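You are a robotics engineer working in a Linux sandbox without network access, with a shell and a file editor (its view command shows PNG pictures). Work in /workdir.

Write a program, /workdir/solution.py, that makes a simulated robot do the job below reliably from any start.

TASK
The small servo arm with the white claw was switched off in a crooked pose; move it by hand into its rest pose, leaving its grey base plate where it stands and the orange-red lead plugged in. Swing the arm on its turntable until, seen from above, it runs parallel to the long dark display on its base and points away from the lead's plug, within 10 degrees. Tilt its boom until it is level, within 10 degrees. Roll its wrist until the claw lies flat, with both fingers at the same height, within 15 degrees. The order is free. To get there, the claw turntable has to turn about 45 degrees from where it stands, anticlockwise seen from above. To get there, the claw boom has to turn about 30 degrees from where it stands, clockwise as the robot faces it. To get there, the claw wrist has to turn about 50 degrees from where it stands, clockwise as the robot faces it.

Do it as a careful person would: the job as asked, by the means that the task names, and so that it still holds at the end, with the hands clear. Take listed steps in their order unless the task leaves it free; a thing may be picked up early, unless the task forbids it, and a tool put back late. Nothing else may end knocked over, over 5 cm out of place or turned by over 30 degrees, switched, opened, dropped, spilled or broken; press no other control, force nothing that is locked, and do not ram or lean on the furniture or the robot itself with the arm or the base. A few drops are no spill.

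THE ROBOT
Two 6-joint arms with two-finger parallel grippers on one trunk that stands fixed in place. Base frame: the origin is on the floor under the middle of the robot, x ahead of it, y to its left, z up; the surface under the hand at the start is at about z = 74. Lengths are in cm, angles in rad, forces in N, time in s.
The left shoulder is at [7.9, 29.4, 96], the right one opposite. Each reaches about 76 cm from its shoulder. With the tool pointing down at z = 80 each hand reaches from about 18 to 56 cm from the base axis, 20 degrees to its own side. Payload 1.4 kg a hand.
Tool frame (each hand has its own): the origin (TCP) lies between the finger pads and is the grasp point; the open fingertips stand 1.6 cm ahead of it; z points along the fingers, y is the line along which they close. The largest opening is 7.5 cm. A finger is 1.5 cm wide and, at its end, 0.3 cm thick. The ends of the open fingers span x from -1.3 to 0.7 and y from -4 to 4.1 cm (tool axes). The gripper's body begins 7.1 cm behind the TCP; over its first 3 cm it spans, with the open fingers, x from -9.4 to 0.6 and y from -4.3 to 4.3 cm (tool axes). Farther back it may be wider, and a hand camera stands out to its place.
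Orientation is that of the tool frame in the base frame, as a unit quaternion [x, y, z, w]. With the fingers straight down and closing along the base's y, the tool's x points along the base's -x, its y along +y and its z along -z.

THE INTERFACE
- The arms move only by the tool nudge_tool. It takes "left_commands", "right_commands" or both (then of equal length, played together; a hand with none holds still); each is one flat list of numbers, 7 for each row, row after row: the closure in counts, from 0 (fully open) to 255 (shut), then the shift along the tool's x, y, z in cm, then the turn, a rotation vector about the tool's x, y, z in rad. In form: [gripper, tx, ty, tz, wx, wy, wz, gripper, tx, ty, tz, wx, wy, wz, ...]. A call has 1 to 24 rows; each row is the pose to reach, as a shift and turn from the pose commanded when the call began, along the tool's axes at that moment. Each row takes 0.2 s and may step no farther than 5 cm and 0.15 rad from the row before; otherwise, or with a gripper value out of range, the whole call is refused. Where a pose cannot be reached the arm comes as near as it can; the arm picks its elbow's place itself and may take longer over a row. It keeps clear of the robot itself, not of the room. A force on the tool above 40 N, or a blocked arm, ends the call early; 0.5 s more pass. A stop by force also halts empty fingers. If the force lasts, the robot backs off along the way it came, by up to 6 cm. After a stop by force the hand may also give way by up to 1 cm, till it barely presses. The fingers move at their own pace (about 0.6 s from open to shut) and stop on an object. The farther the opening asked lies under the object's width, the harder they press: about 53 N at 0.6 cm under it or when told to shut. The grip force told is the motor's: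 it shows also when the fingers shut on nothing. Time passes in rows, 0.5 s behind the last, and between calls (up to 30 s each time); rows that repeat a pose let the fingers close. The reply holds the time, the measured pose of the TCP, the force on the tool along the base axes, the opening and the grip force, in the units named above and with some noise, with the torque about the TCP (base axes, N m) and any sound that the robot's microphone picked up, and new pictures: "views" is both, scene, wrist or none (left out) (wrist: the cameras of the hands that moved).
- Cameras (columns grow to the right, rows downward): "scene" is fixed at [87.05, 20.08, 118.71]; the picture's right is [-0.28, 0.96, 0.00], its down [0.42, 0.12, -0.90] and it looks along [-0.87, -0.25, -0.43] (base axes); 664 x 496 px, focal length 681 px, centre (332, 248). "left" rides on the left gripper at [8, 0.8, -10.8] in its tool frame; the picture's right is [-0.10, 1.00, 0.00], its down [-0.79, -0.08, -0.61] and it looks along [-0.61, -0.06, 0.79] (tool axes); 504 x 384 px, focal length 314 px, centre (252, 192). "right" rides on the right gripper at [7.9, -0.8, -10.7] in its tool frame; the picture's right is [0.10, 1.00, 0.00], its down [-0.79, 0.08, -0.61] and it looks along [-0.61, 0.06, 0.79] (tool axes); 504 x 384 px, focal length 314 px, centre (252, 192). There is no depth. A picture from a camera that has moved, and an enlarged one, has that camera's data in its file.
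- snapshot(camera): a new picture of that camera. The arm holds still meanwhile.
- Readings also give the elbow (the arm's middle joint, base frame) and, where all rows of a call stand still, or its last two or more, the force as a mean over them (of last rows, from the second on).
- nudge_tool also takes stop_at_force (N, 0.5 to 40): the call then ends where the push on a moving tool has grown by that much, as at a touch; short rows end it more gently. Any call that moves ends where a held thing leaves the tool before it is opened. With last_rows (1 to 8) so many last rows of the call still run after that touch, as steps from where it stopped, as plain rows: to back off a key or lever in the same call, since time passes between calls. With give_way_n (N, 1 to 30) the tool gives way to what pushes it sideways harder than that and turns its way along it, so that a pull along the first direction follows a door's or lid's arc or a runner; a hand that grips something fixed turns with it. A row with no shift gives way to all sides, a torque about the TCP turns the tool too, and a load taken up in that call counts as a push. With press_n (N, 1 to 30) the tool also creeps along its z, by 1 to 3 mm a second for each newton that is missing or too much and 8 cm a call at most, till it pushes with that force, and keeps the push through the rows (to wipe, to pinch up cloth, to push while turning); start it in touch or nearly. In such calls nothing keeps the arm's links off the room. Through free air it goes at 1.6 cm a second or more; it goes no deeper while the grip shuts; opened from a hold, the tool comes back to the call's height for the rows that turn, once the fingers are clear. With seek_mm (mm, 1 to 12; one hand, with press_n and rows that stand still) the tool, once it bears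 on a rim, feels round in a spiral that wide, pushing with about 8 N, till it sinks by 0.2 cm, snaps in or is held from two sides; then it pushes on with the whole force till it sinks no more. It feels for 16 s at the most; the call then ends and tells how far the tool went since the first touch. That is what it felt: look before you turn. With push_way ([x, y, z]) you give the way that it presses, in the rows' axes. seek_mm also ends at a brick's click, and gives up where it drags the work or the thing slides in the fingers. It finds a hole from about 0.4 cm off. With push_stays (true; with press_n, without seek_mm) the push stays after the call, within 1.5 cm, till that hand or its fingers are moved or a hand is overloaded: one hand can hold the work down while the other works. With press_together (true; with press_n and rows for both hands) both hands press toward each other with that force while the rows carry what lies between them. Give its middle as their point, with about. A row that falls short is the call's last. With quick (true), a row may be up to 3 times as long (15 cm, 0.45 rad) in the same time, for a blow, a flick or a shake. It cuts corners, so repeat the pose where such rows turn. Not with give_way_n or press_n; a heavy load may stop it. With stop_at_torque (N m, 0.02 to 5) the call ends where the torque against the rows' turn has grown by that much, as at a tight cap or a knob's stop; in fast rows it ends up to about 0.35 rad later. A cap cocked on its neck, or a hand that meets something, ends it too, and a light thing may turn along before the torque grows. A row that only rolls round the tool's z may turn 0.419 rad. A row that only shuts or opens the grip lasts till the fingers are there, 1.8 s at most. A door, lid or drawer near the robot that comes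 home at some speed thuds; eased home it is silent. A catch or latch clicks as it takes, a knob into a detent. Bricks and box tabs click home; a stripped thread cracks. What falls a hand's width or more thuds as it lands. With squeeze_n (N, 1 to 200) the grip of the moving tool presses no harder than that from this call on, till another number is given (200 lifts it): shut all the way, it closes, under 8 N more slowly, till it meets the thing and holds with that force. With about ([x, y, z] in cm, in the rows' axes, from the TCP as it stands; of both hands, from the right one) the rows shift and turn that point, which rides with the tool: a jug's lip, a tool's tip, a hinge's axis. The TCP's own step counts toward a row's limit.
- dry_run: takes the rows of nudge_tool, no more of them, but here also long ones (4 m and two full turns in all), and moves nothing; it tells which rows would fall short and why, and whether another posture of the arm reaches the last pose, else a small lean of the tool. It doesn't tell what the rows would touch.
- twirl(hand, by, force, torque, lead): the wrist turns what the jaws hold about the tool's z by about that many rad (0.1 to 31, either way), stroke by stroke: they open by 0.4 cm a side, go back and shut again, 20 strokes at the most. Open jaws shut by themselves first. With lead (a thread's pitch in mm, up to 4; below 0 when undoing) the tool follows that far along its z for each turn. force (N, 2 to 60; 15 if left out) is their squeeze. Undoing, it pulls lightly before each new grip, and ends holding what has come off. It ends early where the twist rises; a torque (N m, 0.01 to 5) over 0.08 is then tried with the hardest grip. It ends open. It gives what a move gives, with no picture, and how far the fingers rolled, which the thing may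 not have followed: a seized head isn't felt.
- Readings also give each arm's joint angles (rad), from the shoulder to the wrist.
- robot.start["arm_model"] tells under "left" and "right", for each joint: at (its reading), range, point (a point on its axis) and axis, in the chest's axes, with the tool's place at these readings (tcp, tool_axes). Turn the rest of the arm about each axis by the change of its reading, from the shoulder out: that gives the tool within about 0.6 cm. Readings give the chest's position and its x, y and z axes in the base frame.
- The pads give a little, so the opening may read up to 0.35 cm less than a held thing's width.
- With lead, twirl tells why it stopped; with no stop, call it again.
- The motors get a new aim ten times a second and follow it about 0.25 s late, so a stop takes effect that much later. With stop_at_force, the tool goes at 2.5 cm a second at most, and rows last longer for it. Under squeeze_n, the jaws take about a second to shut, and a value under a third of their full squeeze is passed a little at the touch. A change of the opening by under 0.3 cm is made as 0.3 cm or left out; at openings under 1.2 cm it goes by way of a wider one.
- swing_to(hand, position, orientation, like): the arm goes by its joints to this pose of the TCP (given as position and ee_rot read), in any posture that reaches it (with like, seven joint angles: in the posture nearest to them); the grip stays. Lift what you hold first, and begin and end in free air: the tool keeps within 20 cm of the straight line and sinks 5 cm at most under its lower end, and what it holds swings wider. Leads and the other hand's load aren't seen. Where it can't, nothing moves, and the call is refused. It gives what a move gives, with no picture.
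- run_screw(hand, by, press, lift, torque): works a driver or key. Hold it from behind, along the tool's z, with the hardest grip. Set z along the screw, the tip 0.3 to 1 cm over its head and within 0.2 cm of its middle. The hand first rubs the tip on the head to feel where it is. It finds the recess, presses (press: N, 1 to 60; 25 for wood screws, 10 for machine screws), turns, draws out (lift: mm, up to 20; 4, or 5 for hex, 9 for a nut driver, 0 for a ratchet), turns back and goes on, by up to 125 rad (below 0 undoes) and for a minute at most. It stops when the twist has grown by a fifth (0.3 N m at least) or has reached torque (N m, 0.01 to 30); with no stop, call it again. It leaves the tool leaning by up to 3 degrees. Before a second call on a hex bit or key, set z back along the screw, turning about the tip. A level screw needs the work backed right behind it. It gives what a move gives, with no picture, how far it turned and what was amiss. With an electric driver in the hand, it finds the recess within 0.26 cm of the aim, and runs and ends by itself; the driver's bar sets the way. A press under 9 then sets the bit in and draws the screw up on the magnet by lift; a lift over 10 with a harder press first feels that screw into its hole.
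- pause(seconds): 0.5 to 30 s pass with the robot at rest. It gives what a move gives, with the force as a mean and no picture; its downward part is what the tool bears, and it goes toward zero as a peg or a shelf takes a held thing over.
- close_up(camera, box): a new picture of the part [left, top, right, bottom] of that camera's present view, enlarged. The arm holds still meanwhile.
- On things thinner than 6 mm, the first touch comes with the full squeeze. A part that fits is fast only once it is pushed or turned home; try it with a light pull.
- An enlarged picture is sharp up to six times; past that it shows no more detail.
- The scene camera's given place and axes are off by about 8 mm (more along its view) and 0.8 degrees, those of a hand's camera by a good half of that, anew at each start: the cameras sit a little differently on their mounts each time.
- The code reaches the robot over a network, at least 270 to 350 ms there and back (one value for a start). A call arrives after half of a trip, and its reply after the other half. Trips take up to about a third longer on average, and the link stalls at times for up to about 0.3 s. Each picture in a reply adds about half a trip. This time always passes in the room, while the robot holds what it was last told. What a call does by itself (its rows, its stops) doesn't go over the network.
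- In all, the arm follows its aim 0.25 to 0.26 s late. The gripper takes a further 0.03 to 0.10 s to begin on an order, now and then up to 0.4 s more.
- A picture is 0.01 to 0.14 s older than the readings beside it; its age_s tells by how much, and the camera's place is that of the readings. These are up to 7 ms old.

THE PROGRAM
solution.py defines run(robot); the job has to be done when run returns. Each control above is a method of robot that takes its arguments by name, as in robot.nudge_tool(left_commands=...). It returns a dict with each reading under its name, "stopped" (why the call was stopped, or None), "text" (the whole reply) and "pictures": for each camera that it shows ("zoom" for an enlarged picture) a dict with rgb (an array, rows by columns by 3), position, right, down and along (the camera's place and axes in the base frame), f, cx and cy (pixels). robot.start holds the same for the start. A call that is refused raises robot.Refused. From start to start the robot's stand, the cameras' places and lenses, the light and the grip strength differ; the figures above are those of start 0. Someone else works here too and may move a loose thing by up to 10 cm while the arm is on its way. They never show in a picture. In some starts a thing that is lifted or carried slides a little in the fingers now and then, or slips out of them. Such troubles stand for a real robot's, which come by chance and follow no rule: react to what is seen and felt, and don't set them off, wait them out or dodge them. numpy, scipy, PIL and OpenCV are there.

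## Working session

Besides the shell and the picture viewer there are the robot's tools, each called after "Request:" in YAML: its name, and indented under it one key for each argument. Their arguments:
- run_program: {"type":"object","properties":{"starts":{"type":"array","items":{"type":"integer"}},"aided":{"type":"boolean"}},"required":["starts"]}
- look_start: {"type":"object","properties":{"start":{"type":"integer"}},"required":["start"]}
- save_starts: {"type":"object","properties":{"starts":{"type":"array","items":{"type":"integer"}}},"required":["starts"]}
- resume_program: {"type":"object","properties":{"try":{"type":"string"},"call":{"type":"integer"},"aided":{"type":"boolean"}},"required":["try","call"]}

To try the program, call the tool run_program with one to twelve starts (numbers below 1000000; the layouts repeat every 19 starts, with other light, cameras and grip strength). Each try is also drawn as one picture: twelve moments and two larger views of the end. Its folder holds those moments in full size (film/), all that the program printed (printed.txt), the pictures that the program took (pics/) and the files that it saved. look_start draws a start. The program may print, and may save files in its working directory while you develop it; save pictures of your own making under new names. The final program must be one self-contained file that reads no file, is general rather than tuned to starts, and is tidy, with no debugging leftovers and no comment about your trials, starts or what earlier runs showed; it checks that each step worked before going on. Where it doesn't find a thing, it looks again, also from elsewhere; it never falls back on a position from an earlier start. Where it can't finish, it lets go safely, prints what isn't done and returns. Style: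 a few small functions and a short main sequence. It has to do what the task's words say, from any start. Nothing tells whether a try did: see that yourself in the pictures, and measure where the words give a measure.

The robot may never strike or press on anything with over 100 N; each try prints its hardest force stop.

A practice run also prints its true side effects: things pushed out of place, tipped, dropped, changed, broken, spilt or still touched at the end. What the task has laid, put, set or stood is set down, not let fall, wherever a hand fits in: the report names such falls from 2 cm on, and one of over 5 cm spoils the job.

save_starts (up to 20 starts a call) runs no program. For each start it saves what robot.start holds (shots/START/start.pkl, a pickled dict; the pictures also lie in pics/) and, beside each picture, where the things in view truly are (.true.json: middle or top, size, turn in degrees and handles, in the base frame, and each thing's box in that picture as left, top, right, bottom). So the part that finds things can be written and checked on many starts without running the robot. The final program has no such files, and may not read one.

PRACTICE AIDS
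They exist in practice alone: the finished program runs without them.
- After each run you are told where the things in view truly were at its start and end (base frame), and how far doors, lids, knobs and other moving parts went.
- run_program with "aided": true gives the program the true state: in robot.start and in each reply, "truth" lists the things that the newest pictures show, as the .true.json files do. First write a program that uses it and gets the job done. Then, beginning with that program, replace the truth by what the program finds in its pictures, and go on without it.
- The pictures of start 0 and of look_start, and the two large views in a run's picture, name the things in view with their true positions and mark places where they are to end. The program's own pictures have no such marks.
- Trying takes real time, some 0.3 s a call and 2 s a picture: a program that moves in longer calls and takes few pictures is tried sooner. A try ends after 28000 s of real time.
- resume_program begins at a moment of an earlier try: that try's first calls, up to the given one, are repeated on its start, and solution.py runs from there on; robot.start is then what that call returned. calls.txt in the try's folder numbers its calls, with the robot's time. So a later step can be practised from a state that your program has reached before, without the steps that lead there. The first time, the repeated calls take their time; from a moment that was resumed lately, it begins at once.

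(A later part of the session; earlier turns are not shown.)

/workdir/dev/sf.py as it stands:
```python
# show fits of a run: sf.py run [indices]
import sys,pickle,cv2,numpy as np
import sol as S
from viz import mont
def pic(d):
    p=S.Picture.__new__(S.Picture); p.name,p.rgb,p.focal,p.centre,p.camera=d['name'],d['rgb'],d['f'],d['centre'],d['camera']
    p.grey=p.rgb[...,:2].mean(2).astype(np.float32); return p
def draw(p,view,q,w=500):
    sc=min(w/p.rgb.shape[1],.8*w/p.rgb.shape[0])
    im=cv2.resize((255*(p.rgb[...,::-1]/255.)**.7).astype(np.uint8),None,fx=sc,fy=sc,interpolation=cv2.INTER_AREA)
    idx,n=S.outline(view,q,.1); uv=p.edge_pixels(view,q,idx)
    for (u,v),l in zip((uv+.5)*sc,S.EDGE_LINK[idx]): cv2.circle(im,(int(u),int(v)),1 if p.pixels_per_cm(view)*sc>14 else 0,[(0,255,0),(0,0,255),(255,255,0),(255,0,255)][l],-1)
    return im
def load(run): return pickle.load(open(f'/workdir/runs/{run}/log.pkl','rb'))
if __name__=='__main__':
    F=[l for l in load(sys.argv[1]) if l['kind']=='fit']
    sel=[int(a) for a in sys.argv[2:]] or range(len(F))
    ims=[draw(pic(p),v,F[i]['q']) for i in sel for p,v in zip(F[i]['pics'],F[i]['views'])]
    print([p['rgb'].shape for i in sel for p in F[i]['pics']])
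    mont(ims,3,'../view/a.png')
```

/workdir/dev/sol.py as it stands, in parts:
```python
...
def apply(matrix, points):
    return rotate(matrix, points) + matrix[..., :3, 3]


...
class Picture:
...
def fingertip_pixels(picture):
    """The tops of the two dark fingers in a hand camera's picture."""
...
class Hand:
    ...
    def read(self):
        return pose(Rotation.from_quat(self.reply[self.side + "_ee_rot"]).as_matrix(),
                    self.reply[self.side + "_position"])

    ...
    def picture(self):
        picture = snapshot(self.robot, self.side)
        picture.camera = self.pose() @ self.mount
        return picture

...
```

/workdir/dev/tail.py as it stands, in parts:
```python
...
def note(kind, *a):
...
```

View /workdir/view/a.png

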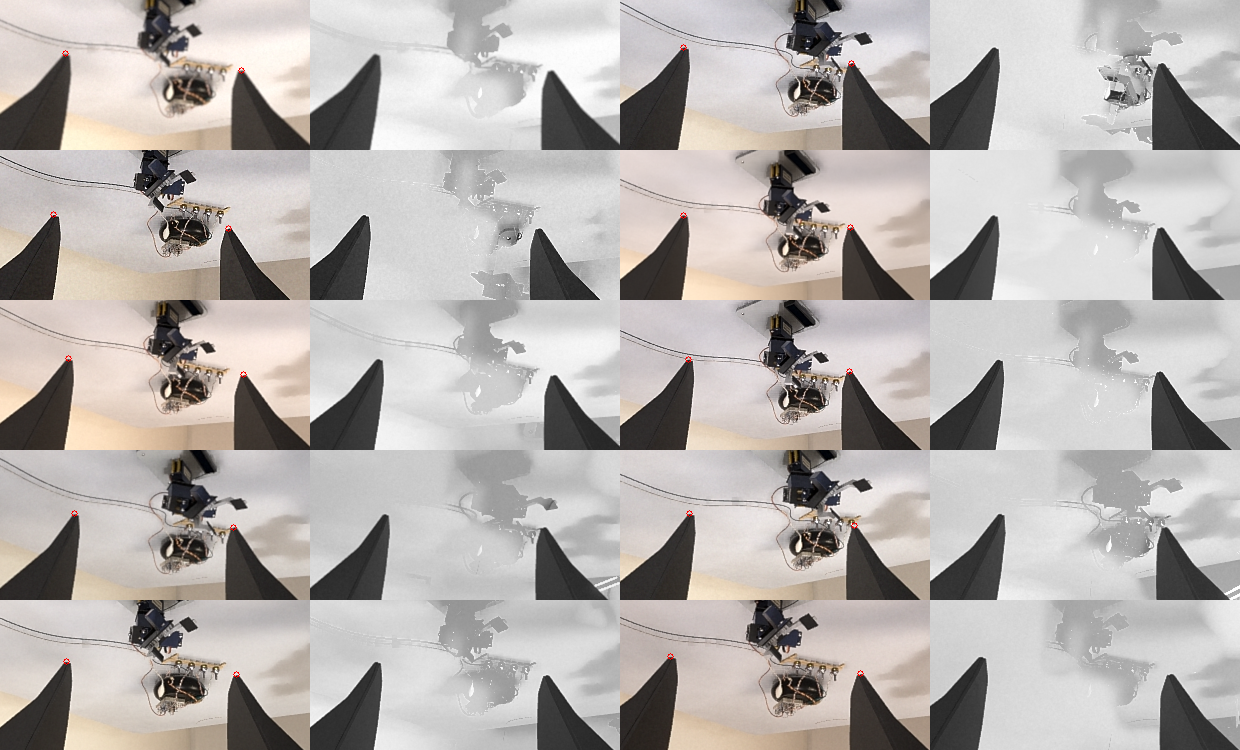

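```bash
cd /workdir; ls; ls dev; cat dev/sol.py
```

```text
dev
pics
runs
shots
solution.py
start0
view
__pycache__
ba.py
base.py
calib_views.pkl
clear.py
core.py
digest.py
fault.py
hand.py
kin.py
model0.py
model1.pkl
mont.py
refine.py
sf.py
showfits.py
sol.py
t_cap.py
t_false.py
t_fuzz.py
t_reach.py
t_reach2.py
t_scene.py
t_search.py
t_sight.py
t_tips.py
t_tips2.py
table.py
tail.py
viz.py
"""Move the small servo arm by hand into its rest pose.

A model of the servo arm is fitted to the edges in the pictures, which gives its place and its
three joint angles. The right hand pinches the palm plate of the claw and leads it along the arm's
own joints to the rest pose, while the left hand's camera and the scene camera watch.

Lengths are in cm, angles in degrees, and poses are 4 x 4 matrices. The model's origin lies on the
table under the turntable's axis, with x along the display, away from the plug, and z up. Its joint
angles (turntable, boom, wrist) are all zero in the rest pose.
"""
import itertools
from collections import namedtuple

import cv2
import numpy as np
from numpy.linalg import inv, norm
from scipy.spatial.transform import Rotation

X, Y, Z = np.eye(3)
TABLE = 74.0
JOINT_NAMES = ("turntable", "boom", "wrist")
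CROOKED = np.array([-45.0, 30.0, 50.0])
TOLERANCE = np.array([10.0, 10.0, 15.0])
BOOM_HEIGHT = 8.6
MIDDLE = np.array([2.0, -2.0, 7.0])
PALM_WIDTH = 4.35
OPEN, PINCH, SQUEEZE = 0, 140, 15
HOVER = 14.0
CLEAR_HEIGHT = 101.0
ATTEMPTS = 5

# Where the left hand's camera stands to look (the right one's is mirrored), and what both aim at.
LOOKOUTS = [((26, 35, 106), (48, 0, 80)), ((24, 26, 108), (42, -14, 80)),
            ((34, 36, 104), (58, 8, 80)), ((24, 36, 104), (36, 12, 80))]

# The model's boxes: link, middle, size, turn about z, and how they look against the table.
BASE, TURNTABLE, BOOM, WRIST = range(4)
DARK, VAGUE, BRIGHT = -1, 0, 1
PARTS = [
    (BASE, (0.0, -4.27, 1.32), (7.24, 1.7, 0.85), 0, DARK),
    (BASE, (-1.0, 0.0, 2.74), (4.04, 1.92, 3.68), 0, DARK),
    (BASE, (-1.02, 0.0, 3.67), (5.36, 1.82, 0.22), 0, DARK),
    *[(BASE, (x, y, 2.23), (0.36, 0.36, 2.66), 0, BRIGHT) for x in (-3.43, 1.4) for y in (-0.52, 0.52)],
    (BASE, (-5.22, 2.1, 1.22), (1.15, 1.76, 0.64), 0, DARK),
    (BASE, (-5.22, 2.1, 2.15), (0.3, 1.2, 1.22), 0, DARK),
    (TURNTABLE, (0.0, -0.28, 5.35), (3.06, 3.84, 0.16), 0, DARK),
    (TURNTABLE, (0.0, -2.12, 7.85), (2.56, 0.16, 4.9), 0, DARK),
    (TURNTABLE, (0.0, -0.24, 7.52), (1.92, 3.6, 4.1), 0, DARK),
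    (TURNTABLE, (0.0, 0.7, 9.9), (1.82, 0.22, 0.66), 0, DARK),
    *[(TURNTABLE, (x, -0.72, 10.0), (0.36, 2.64, 0.36), 0, BRIGHT) for x in (-0.52, 0.52)],
    *[(BOOM, (1.22, y, 0.0), (4.6, 0.16, 2.16), 0, DARK) for y in (-2.4, 2.4)],
    (BOOM, (3.48, -0.7, 0.0), (0.16, 6.32, 2.34), 0, DARK),
    (BOOM, (5.38, -1.0, 0.0), (3.64, 4.04, 1.92), 0, DARK),
    (BOOM, (6.33, -1.0, 0.0), (0.22, 5.34, 1.8), 0, DARK),
    *[(BOOM, (4.9, y, z), (2.64, 0.36, 0.36), 0, BRIGHT) for y in (-3.42, 1.4) for z in (-0.52, 0.52)],
    (WRIST, (8.0, 0.0, 0.0), (0.16, 2.7, 1.96), 0, DARK),
    (WRIST, (9.94, 0.0, -0.57), (3.58, 4.32, 0.22), 0, DARK),
    (WRIST, (10.3, -1.02, -1.73), (2.24, 1.14, 2.1), 0, DARK),
    (WRIST, (10.6, 0.0, -0.26), (1.95, 4.0, 0.4), 0, VAGUE),
    *[(WRIST, (11.7, 1.78 * s, 0.15), (3.7, 0.7, 0.45), 25 * s, VAGUE) for s in (-1, 1)],
    *[(WRIST, (15.4, 2.3 * s, 0.15), (4.2, 0.5, 0.45), -2 * s, VAGUE) for s in (-1, 1)],
    *[(WRIST, (16.56, 2.0 * s, 0.17), (1.9, 0.22, 1.36), 12 * s, DARK) for s in (-1, 1)],
]

Arm = namedtuple("Arm", "base joints")
Finding = namedtuple("Finding", "base joints spread link_match")


class Trouble(Exception):
    """The job can't go on."""


# Geometry

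def pose(rotation=np.eye(3), place=(0, 0, 0)):
    matrix = np.eye(4)
    matrix[:3, :3], matrix[:3, 3] = rotation, place
    return matrix


def shift(place):
    return pose(place=place)


def turn(axis, degrees):
    return pose(Rotation.from_rotvec(axis * degrees, degrees=True).as_matrix())


def facing(along, y_way, place):
    """The pose at a place with its z along a way and its y as near as can be to another."""
    z = along / norm(along)
    x = np.cross(y_way, z) / norm(np.cross(y_way, z))
    return pose(np.column_stack([x, np.cross(z, x), z]), place)


def from_twist(twist):
    return shift(twist[:3]) @ turn(twist[3:], 1)


def to_twist(matrix):
    return np.r_[matrix[:3, 3], Rotation.from_matrix(matrix[:3, :3]).as_rotvec(degrees=True)]


def rotate(matrix, vectors):
    return np.einsum("...ij,...j->...i", matrix[..., :3, :3], vectors)


def apply(matrix, points):
    return rotate(matrix, points) + matrix[..., :3, 3]


def at_height(eye, ray, height):
    return eye + ray * (height - eye[2]) / ray[2]


def upright(base):
    return facing(Z, base[:3, 1], [*base[:2, 3], TABLE])


# The model. A view is the pose of the model's base in a camera's axes.

def link_frames(joints):
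    turntable = turn(Z, joints[0])
    boom = turntable @ shift(BOOM_HEIGHT * Z) @ turn(-Y, joints[1])
    return np.array([np.eye(4), turntable, boom, boom @ turn(X, joints[2])])


def edge_samples(spacing=0.25):
    """Link, place and direction of points strung along all edges of the boxes."""
    rows = []
    for link, place, half in zip(BOX_LINK, BOX_PLACE, BOX_HALF):
        for axis, sides in itertools.product(range(3), itertools.product((-1.0, 1.0), repeat=2)):
            count = int(2 * half[axis] / spacing)
            for step in range(count):
                corner = np.insert(sides, axis, (2 * step + 1) / count - 1)
                rows.append((link, apply(place, corner * half), place[:3, axis]))
    return [np.array(column) for column in zip(*rows)]


BOX_LINK = np.array([part[0] for part in PARTS])
BOX_PLACE = np.array([shift(part[1]) @ turn(Z, part[3]) for part in PARTS])
BOX_HALF = np.array([part[2] for part in PARTS]) / 2
BOX_TONE = np.array([part[4] for part in PARTS])
EDGE_LINK, EDGE_POINT, EDGE_WAY = edge_samples()


def cast(boxes, rays):
    """Tone and depth, in ray lengths, of what each ray from the camera meets first."""
    back = inv(boxes)
    way = back[:, :3, :3].transpose(1, 0, 2) @ rays.T + 1e-12
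    eye, half = back[:, :3, 3].T[..., None], BOX_HALF.T[..., None]
    low, high = (-half - eye) / way, (half - eye) / way
    enter, leave = np.minimum(low, high).max(0), np.maximum(low, high).min(0)
    enter[enter > leave] = np.inf
    depth = enter.min(0)
    return np.where(np.isinf(depth), BRIGHT, BOX_TONE[enter.argmin(0)]), depth


def outline(view, joints, gap):
    """The edge points in sight that part dark from bright, and their normals toward the bright."""
    frames = view @ link_frames(joints)
    boxes = frames[BOX_LINK] @ BOX_PLACE
    points = apply(frames[EDGE_LINK], EDGE_POINT)
    across = np.cross(points, rotate(frames[EDGE_LINK], EDGE_WAY))
    side_on = norm(across, axis=1) > 0.3 * norm(points, axis=1)
    index = np.flatnonzero((cast(boxes, points)[1] > 0.997) & side_on)
    points, across = points[index], across[index] / norm(across[index], axis=1, keepdims=True)
    tones = np.array([cast(boxes, points + step * across)[0] for step in (gap, 0.01, -0.01, -gap)])
    contrast = tones[:2].sum(0) - tones[2:].sum(0)
    keep = abs(contrast) == 4
    normals = across[keep, :2] * contrast[keep, None]
    return index[keep], normals / norm(normals, axis=1, keepdims=True)


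# Fitting the model to pictures

class Picture:
    def __init__(self, name, data):
        self.name, self.rgb, self.focal = name, data["rgb"], data["f"]
        self.grey = self.rgb[..., :2].mean(2).astype(np.float32)
        self.centre = np.array([data["cx"], data["cy"]]) - 0.5
        self.camera = facing(np.array(data["along"]), data["down"], data["position"])

    def project(self, points):
        return points[..., :2] / points[..., 2:] * self.focal + self.centre

    def edge_pixels(self, view, joints, index):
        return self.project(apply((view @ link_frames(joints))[EDGE_LINK[index]], EDGE_POINT[index]))

    def pixels_per_cm(self, view):
        return self.focal / apply(view, MIDDLE)[2]

    def faces(self, base):
        middle = apply(inv(self.camera) @ base, MIDDLE)
        return middle[2] > max(8, norm(middle[:2]))


def slide(picture, view, joints, reach):
    """Shift a view across the picture, by up to reach, to where the outline scores best."""
    scale, span = 3.0 / picture.pixels_per_cm(view), int(3.0 * reach)
    small = cv2.resize(picture.grey, None, fx=scale, fy=scale, interpolation=cv2.INTER_AREA)
    small = cv2.GaussianBlur(small, (0, 0), 0.8)
    slope = np.dstack(np.gradient(small)[::-1]) / (small[..., None] + 30)
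    slope = np.pad(slope, ((2 * span, 2 * span), (2 * span, 2 * span), (0, 0)))
    index, normals = outline(view, joints, 0.3)
    pixels = np.round((picture.edge_pixels(view, joints, index) + 0.5) * scale - 0.5).astype(int)
    score = np.zeros((2 * span + 1, 2 * span + 1))
    for (column, row), normal in zip(pixels + span, normals):
        window = slope[row:row + 2 * span + 1, column:column + 2 * span + 1]
        if min(row, column) >= 0 and window.shape[:2] == score.shape:
            askew = abs(window @ [-normal[1], normal[0]])
            score += np.clip(window @ normal, -0.1, 0.2) - 0.5 * np.minimum(askew, 0.2)
    row, column = np.unravel_index(score.argmax(), score.shape)
    middle = apply(view, MIDDLE)
    swing = Rotation.align_vectors([middle + np.array([column - span, row - span, 0]) / 3.0], [middle])[0]
    return pose(swing.as_matrix()) @ view, score.max() / len(index)


def find_edges(grey, pixels, normals, reach):
    """Offset and strength of the rise in brightness near each pixel, and whether it is in the picture."""
    steps = np.linspace(-2.5, 2.5, 21) * reach
    at = (pixels[:, None] + steps[:, None] * normals[:, None]).astype(np.float32)
    smooth = cv2.GaussianBlur(grey, (0, 0), max(0.6, reach / 5))
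    level = cv2.remap(smooth, at[..., 0], at[..., 1], cv2.INTER_LINEAR, borderValue=np.nan)
    rise = (level[:, 2:] - level[:, :-2]) / (level[:, 2:] + level[:, :-2] + 60)
    votes = np.maximum(np.nan_to_num(rise), 0) ** 2 * np.exp(-0.5 * (steps[1:-1] / reach) ** 2)
    total = votes.sum(1)
    return votes @ steps[1:-1] / (total + 1e-9), total / (total + 0.01), np.isfinite(rise[:, 9])


def fit(pictures, views, joints, play):
    """Adjust the joints and each picture's view, coarse to fine, till the outline lies on the edges.

    Play is how far the joints may be expected to be off. Gives the views, the joints, their spread,
    and for each picture and link how many outline points match an edge and how many are seen.
    """
    def adjusted(state, i):
        return views[i] @ shift(MIDDLE) @ from_twist(state[3 + 6 * i:9 + 6 * i]) @ shift(-MIDDLE), joints + state[:3]

    state = np.zeros(3 + 6 * len(views))
    prior = np.diag(1 / np.r_[play, play, play, np.tile([2, 2, 2, 4, 4, 4], len(views))] ** 2)
    for reach in np.geomspace(1.2, 0.1, 14):
        outlines = [outline(*adjusted(state, i), np.clip(reach / 2, 0.1, 0.3)) for i in range(len(views))]
        for _ in range(3):
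            stiffness, pull, matches = prior.copy(), -prior @ state, []
            for i, (picture, (index, normals)) in enumerate(zip(pictures, outlines)):
                scale = picture.pixels_per_cm(views[i])
                pixels = picture.edge_pixels(*adjusted(state, i), index)
                offset, strength, seen = find_edges(picture.grey, pixels, normals, max(reach * scale, 1.5))
                weight = strength / (1 + (offset / scale / reach) ** 2) ** 2 / (0.25 * scale) ** 2
                slopes = np.zeros((len(index), len(state)))
                for k in (0, 1, 2, *range(3 + 6 * i, 9 + 6 * i)):
                    moved = picture.edge_pixels(*adjusted(state + 1e-3 * np.eye(len(state))[k], i), index)
                    slopes[:, k] = ((moved - pixels) * normals).sum(1) / 1e-3
                stiffness += slopes.T @ (slopes * weight[:, None])
                pull += slopes.T @ (weight * offset)
                matched = (strength > 0.4) & (abs(offset) < max(0.06 * scale, 0.6))
                matches.append([np.bincount(EDGE_LINK[index][which], minlength=4) for which in (matched, seen)])
            state += np.linalg.solve(stiffness, pull)
    fitted = [adjusted(state, i)[0] for i in range(len(views))]
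    return fitted, joints + state[:3], np.sqrt(np.diag(inv(stiffness)))[:3], *np.swapaxes(matches, 0, 1)


def measure(pictures, guess, reach, play, least):
    """Fit the model near a guess, leaving out pictures in which under the least share of it matches.

    The scene camera, whose pose is known best, counts most for the base. None if no picture is left.
    """
    pictures = [picture for picture in pictures if picture.faces(guess.base)]
    views = [slide(picture, inv(picture.camera) @ guess.base, guess.joints, reach)[0] for picture in pictures]
    while pictures:
        fitted, joints, spread, matched, seen = fit(pictures, views, guess.joints, play)
        by_picture, by_link = matched.sum(1) / (seen.sum(1) + 20), (matched / (seen + 10)).max(0)
        note("fit", pictures, fitted, guess, joints, spread, by_picture, by_link)
        if by_picture.min() > least:
            bases = [picture.camera @ view for picture, view in zip(pictures, fitted)]
            base = np.average(bases, 0, [8 if picture.name == "scene" else 1 for picture in pictures])
            return Finding(facing(base[:3, 2], base[:3, 1], base[:3, 3]), joints, spread, by_link)
        del pictures[by_picture.argmin()], views[by_picture.argmin()]
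    return None


def servo_spots(picture):
    """Places over the table where the picture has both the brass and the navy blue of the servos."""
    smooth = cv2.GaussianBlur(picture.rgb.astype(np.float32), (0, 0), 1)
    white = np.percentile(smooth, 85, (0, 1)) + 1
    red, green, blue = (smooth * white[1] / white).transpose(2, 0, 1)
    brass = (blue < 0.6 * green) & (green > 0.65 * red) & (green > 40)
    navy = (blue > 1.2 * green + 3) & (green < 110)
    size = picture.focal / 30
    heat = np.minimum(*[cv2.GaussianBlur(mask.astype(np.float32), (0, 0), size) for mask in (brass, navy)])
    for _ in range(3):
        pixel = cv2.minMaxLoc(heat)[3]
        cv2.circle(heat, pixel, int(4 * size), 0, -1)
        ray = rotate(picture.camera, np.r_[pixel - picture.centre, picture.focal])
        if ray[2] < -0.25 * norm(ray):
            yield at_height(picture.camera[:3, 3], ray, TABLE + MIDDLE[2])


def try_stand(picture, spot, heading, joints):
    """Score and best place of the arm at one heading near a spot."""
    eye = picture.camera[:3, 3]
    for reach in (7, 1.5):
        base = shift(spot) @ turn(Z, heading) @ shift(-MIDDLE)
        if not picture.faces(base):
            return -1, Arm(base, joints)
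        view, score = slide(picture, inv(picture.camera) @ base, joints, reach)
        spot = at_height(eye, apply(picture.camera @ view, MIDDLE) - eye, spot[2])
    return score, Arm(picture.camera @ view, joints)


def search(picture, joints):
    """The two likeliest stands of the arm within the robot's reach, at any heading, in one picture."""
    scored = [try_stand(picture, spot, heading, joints)
              for spot in servo_spots(picture) if 20 < norm(spot[:2]) < 80 for heading in range(0, 360, 12)]
    return [arm for _, arm in sorted(scored, key=lambda entry: -entry[0])[:2]]


def guesses(pictures, expected):
    """Stands and poses worth testing, the likeliest first."""
    poses = [CROOKED * share for share in (1, 0, 0.5, 0.75, 0.25)]
    if expected:
        yield from (Arm(expected.base, joints) for joints in [expected.joints, *poses])
    for joints, picture in itertools.product(poses[:3], pictures):
        yield from search(picture, joints)


def fingertip_pixels(picture):
    """The tops of the two dark fingers in a hand camera's picture."""
    smooth, tips = cv2.GaussianBlur(picture.grey, (0, 0), 0.7), []
    for left in (110, 280):
        window = smooth[100:230, left:left + 120]
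        dark = window <= np.percentile(window, [8, 70]).mean()
        _, labels, stats, _ = cv2.connectedComponentsWithStats(dark.astype(np.uint8))
        rows, columns = np.nonzero(labels == 1 + stats[1:, cv2.CC_STAT_AREA].argmax())
        tips.append([left + columns[rows < rows.min() + 5].mean(), 100 + rows.min() - 0.5])
    return np.array(tips)


# The hands

class Hand:
    """One hand. Its true pose is the one read, turned by the error that its camera reveals."""

    def __init__(self, robot, side):
        self.robot, self.side, self.reply = robot, side, robot.start
        self.outward = 1 if side == "left" else -1
        self.closure, self.error, self.calibrated = OPEN, np.eye(4), False
        self.mount = inv(self.read()) @ Picture(side, robot.start["pictures"][side]).camera

    def read(self):
        return pose(Rotation.from_quat(self.reply[self.side + "_ee_rot"]).as_matrix(),
                    self.reply[self.side + "_position"])

    def pose(self):
        return self.read() @ self.error

    def follow(self, poses, **options):
        """Pass through the poses; false if something stopped the hand."""
        steps = [to_twist(inv(self.read()) @ goal @ inv(self.error)) for goal in poses]
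        rows = [[self.closure, *step[:3], *np.radians(step[3:])] for step in steps]
        self.reply = self.robot.nudge_tool(**{self.side + "_commands": np.ravel(rows).tolist()}, **options)
        return not self.reply["stopped"]

    def move(self, goal, stride=3.0):
        start = self.pose()
        way = to_twist(inv(start) @ goal)
        count = min(23, 1 + int(max(norm(way[:3]) / stride, norm(way[3:]) / 7)))
        return self.follow([start @ from_twist(way * step / count) for step in range(1, count + 1)] + [goal])

    def travel(self, goal):
        if not self.move(goal):
            raise Trouble(f"the {self.side} hand was stopped on its way ({self.reply['stopped']})")

    def rise(self):
        """Lift the hand above the height of the claw."""
        self.travel(facing(0.4 * X - Z, Y, [*self.pose()[:2, 3], CLEAR_HEIGHT + 1]))

    def make_room(self):
        """Go aside, out of the other hand's way."""
        self.travel(facing(0.4 * X - Z, Y, [28, 46 * self.outward, CLEAR_HEIGHT]))

    def watch(self, eye, target):
        """Put the camera at the eye on the hand's own side, seeing the target past the fingers."""
        eye = np.array(eye) * [1, self.outward, 1]
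        self.travel(facing(target - eye, Z, eye) @ turn(X, -15) @ inv(self.mount))

    def set_fingers(self, closure):
        self.closure = closure
        self.follow([self.pose()] * 6, squeeze_n=SQUEEZE)

    def is_open(self):
        return self.reply[self.side + "_width"] > 7

    def holds_palm(self):
        return abs(self.reply[self.side + "_width"] - PALM_WIDTH) < 0.45

    def picture(self):
        picture = snapshot(self.robot, self.side)
        picture.camera = self.pose() @ self.mount
        return picture

    def calibrate(self, picture):
        """Correct the camera's place on the hand by where it shows the open fingertips, if it does."""
        tips = apply(inv(self.mount), np.array([[0.62, -3.95, 1.6], [0.62, 3.95, 1.6]]))
        rays = (fingertip_pixels(picture) - picture.centre) / picture.focal
        rows = np.vstack([np.column_stack([np.eye(2), -ray]) for ray in rays])
        misses = (tips[:, :2] - rays * tips[:, 2:]).ravel()
        slip = np.linalg.lstsq(rows, misses, rcond=None)[0]
        note("tips", picture, fingertip_pixels(picture), slip, norm(rows @ slip - misses))
        if norm(slip) < 2 and norm(rows @ slip - misses) < 0.25:
            self.mount, self.calibrated = self.mount @ shift(slip), True
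        return self.calibrated


def snapshot(robot, name):
    return Picture(name, robot.snapshot(camera=name)["pictures"][name])


def close_ups(robot, pictures, arm):
    """New, enlarged pictures of the arm from those of the pictures' cameras that have it in sight."""
    enlarged = []
    for picture in pictures:
        view = inv(picture.camera) @ arm.base
        pixels = picture.edge_pixels(view, arm.joints, np.arange(len(EDGE_LINK)))
        margin, size = 5 * picture.pixels_per_cm(view), picture.grey.shape[::-1]
        low, high = np.clip([pixels.min(0) - margin, pixels.max(0) + margin], 0, size).astype(int)
        if min(high - low) > 2 * margin > 0:
            reply = robot.close_up(camera=picture.name, box=[*low.tolist(), *high.tolist()])
            enlarged.append(Picture(picture.name, reply["pictures"]["zoom"]))
    return enlarged


# The steps

def survey(robot, left, right, expected):
    """Find and measure the arm with both hands standing off, from one lookout after another."""
    for eye, target in LOOKOUTS:
        right.watch(eye, target)
        left.watch(eye, target)
        pictures = [right.picture(), left.picture(), snapshot(robot, "scene")]
        if not (right.calibrated or right.calibrate(pictures[0])):
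            continue
        for guess in guesses(pictures, expected):
            rough = measure(pictures, guess, reach=9, play=8, least=0.3)
            fine = rough and measure(close_ups(robot, pictures, rough), rough, reach=9, play=8, least=0.45)
            if fine and fine.link_match.min() > 0.4 and np.all(fine.spread < TOLERANCE / 4):
                return Arm(upright(fine.base), fine.joints)
    raise Trouble("the servo arm could not be made out")


def claw_pose(base, joints):
    return base @ link_frames(joints)[WRIST]


def grip_pose(arm, stand_off):
    """Fingers slanting down astride the palm plate, between the wrist servo and the claw's fingers."""
    return claw_pose(*arm) @ shift([8.85, 0, -1.25]) @ turn(Y, -50) @ facing(-X, -Y, [1.6 + stand_off, 0, -0.2])


def sight(hand, arm, reach):
    """The arm as the hand's own camera shows it, or None. The base's known axes reveal the hand's error."""
    found = measure([hand.picture()], arm, reach, play=3, least=0.35)
    if not found or found.link_match[WRIST] < 0.3:
        return None
    base_in_hand = inv(hand.pose()) @ found.base
    error = pose((inv(hand.read()) @ arm.base @ inv(base_in_hand))[:3, :3])
    if norm(to_twist(error)) > 15:
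        return None
    hand.error = error
    return Arm(hand.pose() @ base_in_hand, found.joints)


def approach(hand, arm):
    """Bring the open fingers round the palm plate, looking after each step. None if that fails."""
    surveyed = arm.joints
    for stand_off in (HOVER, 8, 4, 1.5, 0, 0, 0):
        moved = hand.move(grip_pose(arm, stand_off), 3.0 if stand_off == HOVER else 1.0)
        arm = moved and sight(hand, Arm(arm.base, surveyed), 2 + stand_off / 3)
        if not arm:
            break
        miss = to_twist(inv(grip_pose(arm, stand_off)) @ hand.pose())
        note("miss", stand_off, miss, to_twist(hand.error), arm)
        if norm(miss[:3]) > 1.5 + stand_off / 3:
            break
        if stand_off == 0 and np.all(abs(miss) < [0.3, 0.5, 0.4, 4, 4, 4]):
            return arm
    return None


def lead_to_rest(robot, left, right, arm):
    """Pinch the palm plate and lead it along the arm's own joints to rest, correcting by sight."""
    base, joints = arm
    right.set_fingers(PINCH)
    for _ in range(3):
        hold = inv(claw_pose(base, joints)) @ right.pose()
        shares = np.linspace(1, 0, min(23, 4 + int(abs(joints).max() / 2)))
        if not (right.holds_palm() and right.follow([claw_pose(base, joints * share) @ hold for share in shares])):
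            break
        arm = Arm(base, np.zeros(3))
        left.watch(LOOKOUTS[0][0], apply(base, MIDDLE))
        pictures = close_ups(robot, [left.picture(), snapshot(robot, "scene")], arm) + [right.picture()]
        found = measure(pictures, arm, reach=6, play=8, least=0.4)
        if not found or np.any(found.spread > TOLERANCE / 4) or np.all(abs(found.joints) < TOLERANCE / 4):
            break
        joints = found.joints
    return arm


def withdraw(hand):
    """Open the fingers and draw them straight back, clear of the claw; false if that fails."""
    for _ in range(2):
        if not hand.is_open():
            hand.set_fingers(OPEN)
    way_back = np.clip(1.3 * (CLEAR_HEIGHT - hand.pose()[2, 3]), 0, HOVER)
    return hand.is_open() and hand.move(hand.pose() @ shift(-way_back * Z), stride=1.5)


def bring_to_rest(robot, left, right):
    """Work on the arm till it is seen to be well within its tolerances; give its last joint angles."""
    left.rise()
    right.rise()
    arm = survey(robot, left, right, None)
    for _ in range(ATTEMPTS):
        if np.all(abs(arm.joints) < TOLERANCE / 2):
            break
        left.make_room()
        reached = approach(right, arm)
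        if reached:
            arm = lead_to_rest(robot, left, right, reached)
        if not withdraw(right):
            raise Trouble("the hand could not be drawn clear of the claw")
        arm = survey(robot, left, right, arm)
    return arm.joints


def run(robot):
    left, right = Hand(robot, "left"), Hand(robot, "right")
    try:
        joints = bring_to_rest(robot, left, right)
    except (Trouble, robot.Refused) as trouble:
        withdraw(right)
        print(f"Not done: turntable, boom and wrist are not confirmed at rest, as {trouble}.")
        return
    for name, angle, tolerance in zip(JOINT_NAMES, abs(joints), TOLERANCE):
        print(f"{'Done' if angle < tolerance else 'Not done'}: the {name} is {angle:.1f} degrees from rest.")
```

```bash
cd /workdir/dev; cat tail.py; echo ------; cat fault.py; echo ------; cat t_tips2.py; echo -----; cat digest.py; ls ../runs
```

```text
# ---- development only ----
import pickle, time
np.set_printoptions(precision=2, suppress=True, linewidth=200)
LOG = []
import builtins
NOTES = open("notes.txt", "w")
def say(*a): builtins.print(*a, file=NOTES, flush=True)
STATE = {"truth": None}
def pd(p): return dict(name=p.name, rgb=p.rgb, f=p.focal, centre=p.centre, camera=p.camera)
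def note(kind, *a):
    if kind == "fit":
        pics, views, guess, q, sp, sh, ls = a
        say(" fit", [p.name for p in pics], "from", guess.joints, "q", q, "sp", sp, "sh", sh, "ls", ls, "TRUE", STATE["truth"])
        LOG.append(dict(kind=kind, pics=[pd(p) for p in pics], views=views, guess=tuple(guess[:2]), q=q, sp=sp, sh=sh, ls=ls, truth=STATE["truth"]))
    elif kind == "tips":
        say(" tips", a[1].ravel(), a[2], round(a[3], 3)); LOG.append(dict(kind=kind, pic=pd(a[0]), px=a[1], slip=a[2], res=a[3]))
    elif kind == "miss":
        say("   miss", a[0], a[1], "err", a[2][3:], "base", a[3].base[:3, 3])
class Spy:
    def __init__(s, r): s.r, s.start, s.Refused = r, r.start, r.Refused; s.th = {}; s.see(r.start)
    def see(s, rep):
        if rep.get("truth"):
            s.th = {**getattr(s, "th", {}), **{t["name"]: t for t in rep["truth"]}}
            g = lambda n, k: s.th.get(n, {}).get(k)
            STATE["truth"] = [g("claw " + n, "now") for n in ("turntable", "boom", "wrist", "thumb")] + [g("servo claw rig", "centre")]
    def __getattr__(s, n):
        def call(**kw):
            rep = getattr(s.r, n)(**kw); s.see(rep)
            if rep.get("stopped"): print("STOPPED", n, rep["stopped"])
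            for l in rep["text"].split("\n"):
                if "out of reach" in l or "sound" in l or "short" in l: print("  !!", l)
            if "squeeze_n" in kw: say(" fingers", rep["right_width"], rep["right_finger_force"])
            return rep
        return call
_run = run
def run(robot):
    t = time.process_time()
    try: _run(Spy(robot))
    finally:
        pickle.dump(LOG, open("log.pkl", "wb")); print("cpu", round(time.process_time() - t))
------

# fault injection, by start number
_approach, _follow, _Pic = approach, Hand.follow, Picture.__init__
FAULT = {"mode": None, "n": 0}
def approach(hand, arm):
    if "moved" in FAULT["mode"] and FAULT["n"] == 0:
        FAULT["n"] = 1; arm = Arm(shift([-5, 7, 0]) @ arm.base, arm.joints)
    return _approach(hand, arm)
def follow(self, poses, **o):
    if FAULT["mode"] == "slip" and self.closure and len(poses) > 10 and FAULT["n"] < 2:
        FAULT["n"] += 1; _follow(self, poses[:len(poses) * (4 if FAULT["n"] == 1 else 7) // 10], **o); return False
    return _follow(self, poses, **o)
def pinit(self, name, data):
    if FAULT["mode"] == "blind" or ("noscene" in FAULT["mode"] and name == "scene"):
        data = dict(data, rgb=data["rgb"] * 0 + 128)
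    _Pic(self, name, data)
Hand.follow, Picture.__init__ = follow, pinit
_run2 = run
def run(robot):
    FAULT["mode"] = MODE; _run2(robot)
------
from sf import *
import glob,os
np.set_printoptions(precision=1,suppress=True,linewidth=170)
ims=[];seen=set()
for r in sorted(glob.glob('../runs/0[01][0-9]_*'))[::-1]:
    st=r.split('start')[1]
    if st in seen or not os.path.exists(r+'/notes.txt'): continue
    T=[l for l in load(os.path.basename(r)) if l['kind']=='tips']
    if not T: continue
    seen.add(st); p=pic(T[0]['pic']); a=S.fingertip_pixels(p)
    g0=cv2.imread(r+'/pics/000_right.png')[...,1:].mean(2).astype(np.float32)
    p.grey=np.maximum(p.grey,g0); b=S.fingertip_pixels(p)
    print(st,a.ravel(),(b-a).ravel())
    im=p.rgb[90:240,100:410,::-1].copy()
    for u,v in a: cv2.circle(im,(int(u-100),int(v-90)),3,(0,0,255),1)
    ims+=[im,cv2.cvtColor(p.grey[90:240,100:410].astype(np.uint8),cv2.COLOR_GRAY2BGR)]
mont(ims,4,'../view/a.png')
print({round(pickle.load(open(f,'rb'))['right_width'],1) for f in glob.glob('../shots/*/start.pkl')})
-----
import sys,glob,re,pickle,numpy as np,os
np.set_printoptions(precision=2,suppress=True,linewidth=200)
for r in sorted(glob.glob(f'/workdir/runs/{sys.argv[1]}_*')):
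    print('==',os.path.basename(r),len(open(r+'/calls.txt').readlines()),'calls')
    for l in open(r+'/notes.txt'):
        l=l.rstrip()
        if l.startswith(" fit ['right'] ") and '-a' not in sys.argv:
            last=re.search(r'sh \[.*?\] ls \[.*?\]',l).group(0); continue
        l=re.sub(r", 17.5, .*|from \[.*?\] |TRUE None|'|ight|eft|cene","",l); l=re.sub(r' +',' ',l)
        if 'miss' in l and '-a' not in sys.argv:
            if '-m' in sys.argv or 'miss 0' in l: print(l,re.sub(r' +',' ',last))
        else: print(l)
003_start1
003_start21
003_start3
003_start40
004_start1
004_start21
005_start3
006_start3
007_start21
008_start8
008_start9
009_start8
010_start0
010_start1002
010_start14
010_start40
010_start5
010_start9
011_start40
012_start0
012_start40
012_start5
013_start2
013_start4
014_start6
014_start7
```

```bash
cd /workdir/dev; cp sol.py sol_v1.py; python - <<'E'
s=open('sol.py').read()
s=s.replace('''def fingertip_pixels(picture):
    """The tops of the two dark fingers in a hand camera's picture."""
    smooth, tips = cv2.GaussianBlur(picture.grey, (0, 0), 0.7), []''','''def fingertip_pixels(grey):
    """The tops of the two dark fingers in a hand camera's picture."""
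    smooth, tips = cv2.GaussianBlur(grey, (0, 0), 0.7), []''')
s=s.replace('''        self.mount = inv(self.read()) @ Picture(side, robot.start["pictures"][side]).camera
''','''        first = Picture(side, robot.start["pictures"][side])
        self.mount, self.brightest = inv(self.read()) @ first.camera, first.grey
''')
s=s.replace('''        """Correct the camera's place on the hand by where it shows the open fingertips, if it does."""
        tips = apply(inv(self.mount), np.array([[0.62, -3.95, 1.6], [0.62, 3.95, 1.6]]))
        rays = (fingertip_pixels(picture) - picture.centre) / picture.focal
''','''        """Correct the camera's place on the hand by its open fingertips, which stay dark in every picture."""
        self.brightest = np.maximum(self.brightest, picture.grey)
        tips = apply(inv(self.mount), np.array([[0.62, -3.95, 1.6], [0.62, 3.95, 1.6]]))
        rays = (fingertip_pixels(self.brightest) - picture.centre) / picture.focal
''')
s=s.replace('note("tips", picture, fingertip_pixels(picture),','note("tips", picture, fingertip_pixels(self.brightest),')
open('sol.py','w').write(s)
E
diff sol_v1.py sol.py; (cat sol.py tail.py fault.py; echo 'MODE="blind"') > ../solution.py; tail -3 ../solution.py
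```

```text
328c328
< def fingertip_pixels(picture):
---
> def fingertip_pixels(grey):
330c330
<     smooth, tips = cv2.GaussianBlur(picture.grey, (0, 0), 0.7), []
---
>     smooth, tips = cv2.GaussianBlur(grey, (0, 0), 0.7), []
349c349,350
<         self.mount = inv(self.read()) @ Picture(side, robot.start["pictures"][side]).camera
---
>         first = Picture(side, robot.start["pictures"][side])
>         self.mount, self.brightest = inv(self.read()) @ first.camera, first.grey
404c405,406
<         """Correct the camera's place on the hand by where it shows the open fingertips, if it does."""
---
>         """Correct the camera's place on the hand by its open fingertips, which stay dark in every picture."""
>         self.brightest = np.maximum(self.brightest, picture.grey)
406c408
<         rays = (fingertip_pixels(picture) - picture.centre) / picture.focal
---
>         rays = (fingertip_pixels(self.brightest) - picture.centre) / picture.focal
410c412
<         note("tips", picture, fingertip_pixels(picture), slip, norm(rows @ slip - misses))
---
>         note("tips", picture, fingertip_pixels(self.brightest), slip, norm(rows @ slip - misses))
def run(robot):
    FAULT["mode"] = MODE; _run2(robot)
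MODE="blind"
```

Request:
run_program:
  starts: [8]
  aided: true

```text
start 8: the program ran to its end; ended at 29 s after 23 calls; force stops 0; side effects: none; picture: runs/015_start8/film.png
truly, at the start (base frame, cm): claw turntable middle [49.7, 5.2, 81.5], turned to -45.0 degrees (shut -75.0, open 75.0); claw boom middle [46.5, 2.8, 84.9], turned to 29.9 degrees (shut -25.0, open 50.0); claw wrist middle [43.8, -1.9, 86.6], turned to 50.0 degrees (shut -75.0, open 75.0); claw finger middle [40.0, -3.0, 88.3], turned to 17.5 degrees (shut 0.0, open 35.0); claw thumb middle [42.9, -3.7, 91.0], turned to 17.5 degrees (shut 0.0, open 35.0); servo claw rig middle [50.0, 5.0, 76.5], turned -90.0 degrees; servo lead rig plug middle [52.1, 10.2, 76.2], turned -90.0 degrees; pan knob middle [52.4, 36.9, 76.9], turned to 0.0 degrees (shut -150.0, open 150.0); knob board middle [57.2, 33.7, 76.0], turned -52.0 degrees; servo lead middle [65.1, 26.6, 76.0]; crocodile clip middle [60.0, 41.2, 80.0], turned -142.0 degrees; roll wire middle [60.3, 41.6, 79.3]; pan wire middle [60.5, 41.5, 79.4]
truly, at the end (base frame, cm): claw turntable middle [49.7, 5.2, 81.5], turned to -45.0 degrees (shut -75.0, open 75.0); claw boom middle [46.5, 2.8, 84.9], turned to 29.9 degrees (shut -25.0, open 50.0); claw wrist middle [43.8, -1.9, 86.6], turned to 50.0 degrees (shut -75.0, open 75.0); claw thumb middle [42.9, -3.7, 91.0], turned to 17.5 degrees (shut 0.0, open 35.0); claw finger middle [40.0, -3.0, 88.3], turned to 17.5 degrees (shut 0.0, open 35.0); servo lead rig plug middle [52.1, 10.2, 76.2], turned -90.0 degrees; knob board middle [57.2, 33.7, 76.0], turned -52.0 degrees; servo claw rig middle [50.0, 5.0, 76.5], turned -90.0 degrees; crocodile clip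 middle [60.0, 41.2, 80.0], turned -142.0 degrees; claw wire middle [61.6, 39.4, 79.8]; pan wire middle [60.5, 41.5, 79.4]; servo lead middle [65.1, 26.6, 76.0]; weight disc middle [64.9, 41.3, 76.8], turned -102.0 degrees
truly, parts that move: claw turntable turns from -75 (shut) to 75 (open) degrees: -45 at the start, -45 to -45 on the way, -45 at the end; claw boom turns from -25 (shut) to 50 (open) degrees: 29.9 at the start, 29.9 to 29.9 on the way, 29.9 at the end; claw wrist turns from -75 (shut) to 75 (open) degrees: 50 at the start, 50 to 50 on the way, 50 at the end; claw finger turns from 0 (shut) to 35 (open) degrees: 17.5 at the start, 17.5 to 17.5 on the way, 17.5 at the end; claw thumb turns from 0 (shut) to 35 (open) degrees: 17.5 at the start, 17.5 to 17.5 on the way, 17.5 at the end; pan knob turns from -150 (shut) to 150 (open) degrees: 0 at the start, 0 to 0 on the way, 0 at the end
Not done: turntable, boom and wrist are not confirmed at rest, as the servo arm could not be made out.
cpu 0
```

```bash
cd /workdir; grep -v '^ *note(' dev/sol.py > solution.py; python -m pyflakes solution.py 2>&1 | head; awk '{ if (length($0)>118) print FILENAME": "FNR": "length($0) }' solution.py; wc solution.py; python -c "import solution"; rm -rf __pycache__
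```

```text
python3.13: No module named pyflakes
  545  3179 24991 solution.py
```

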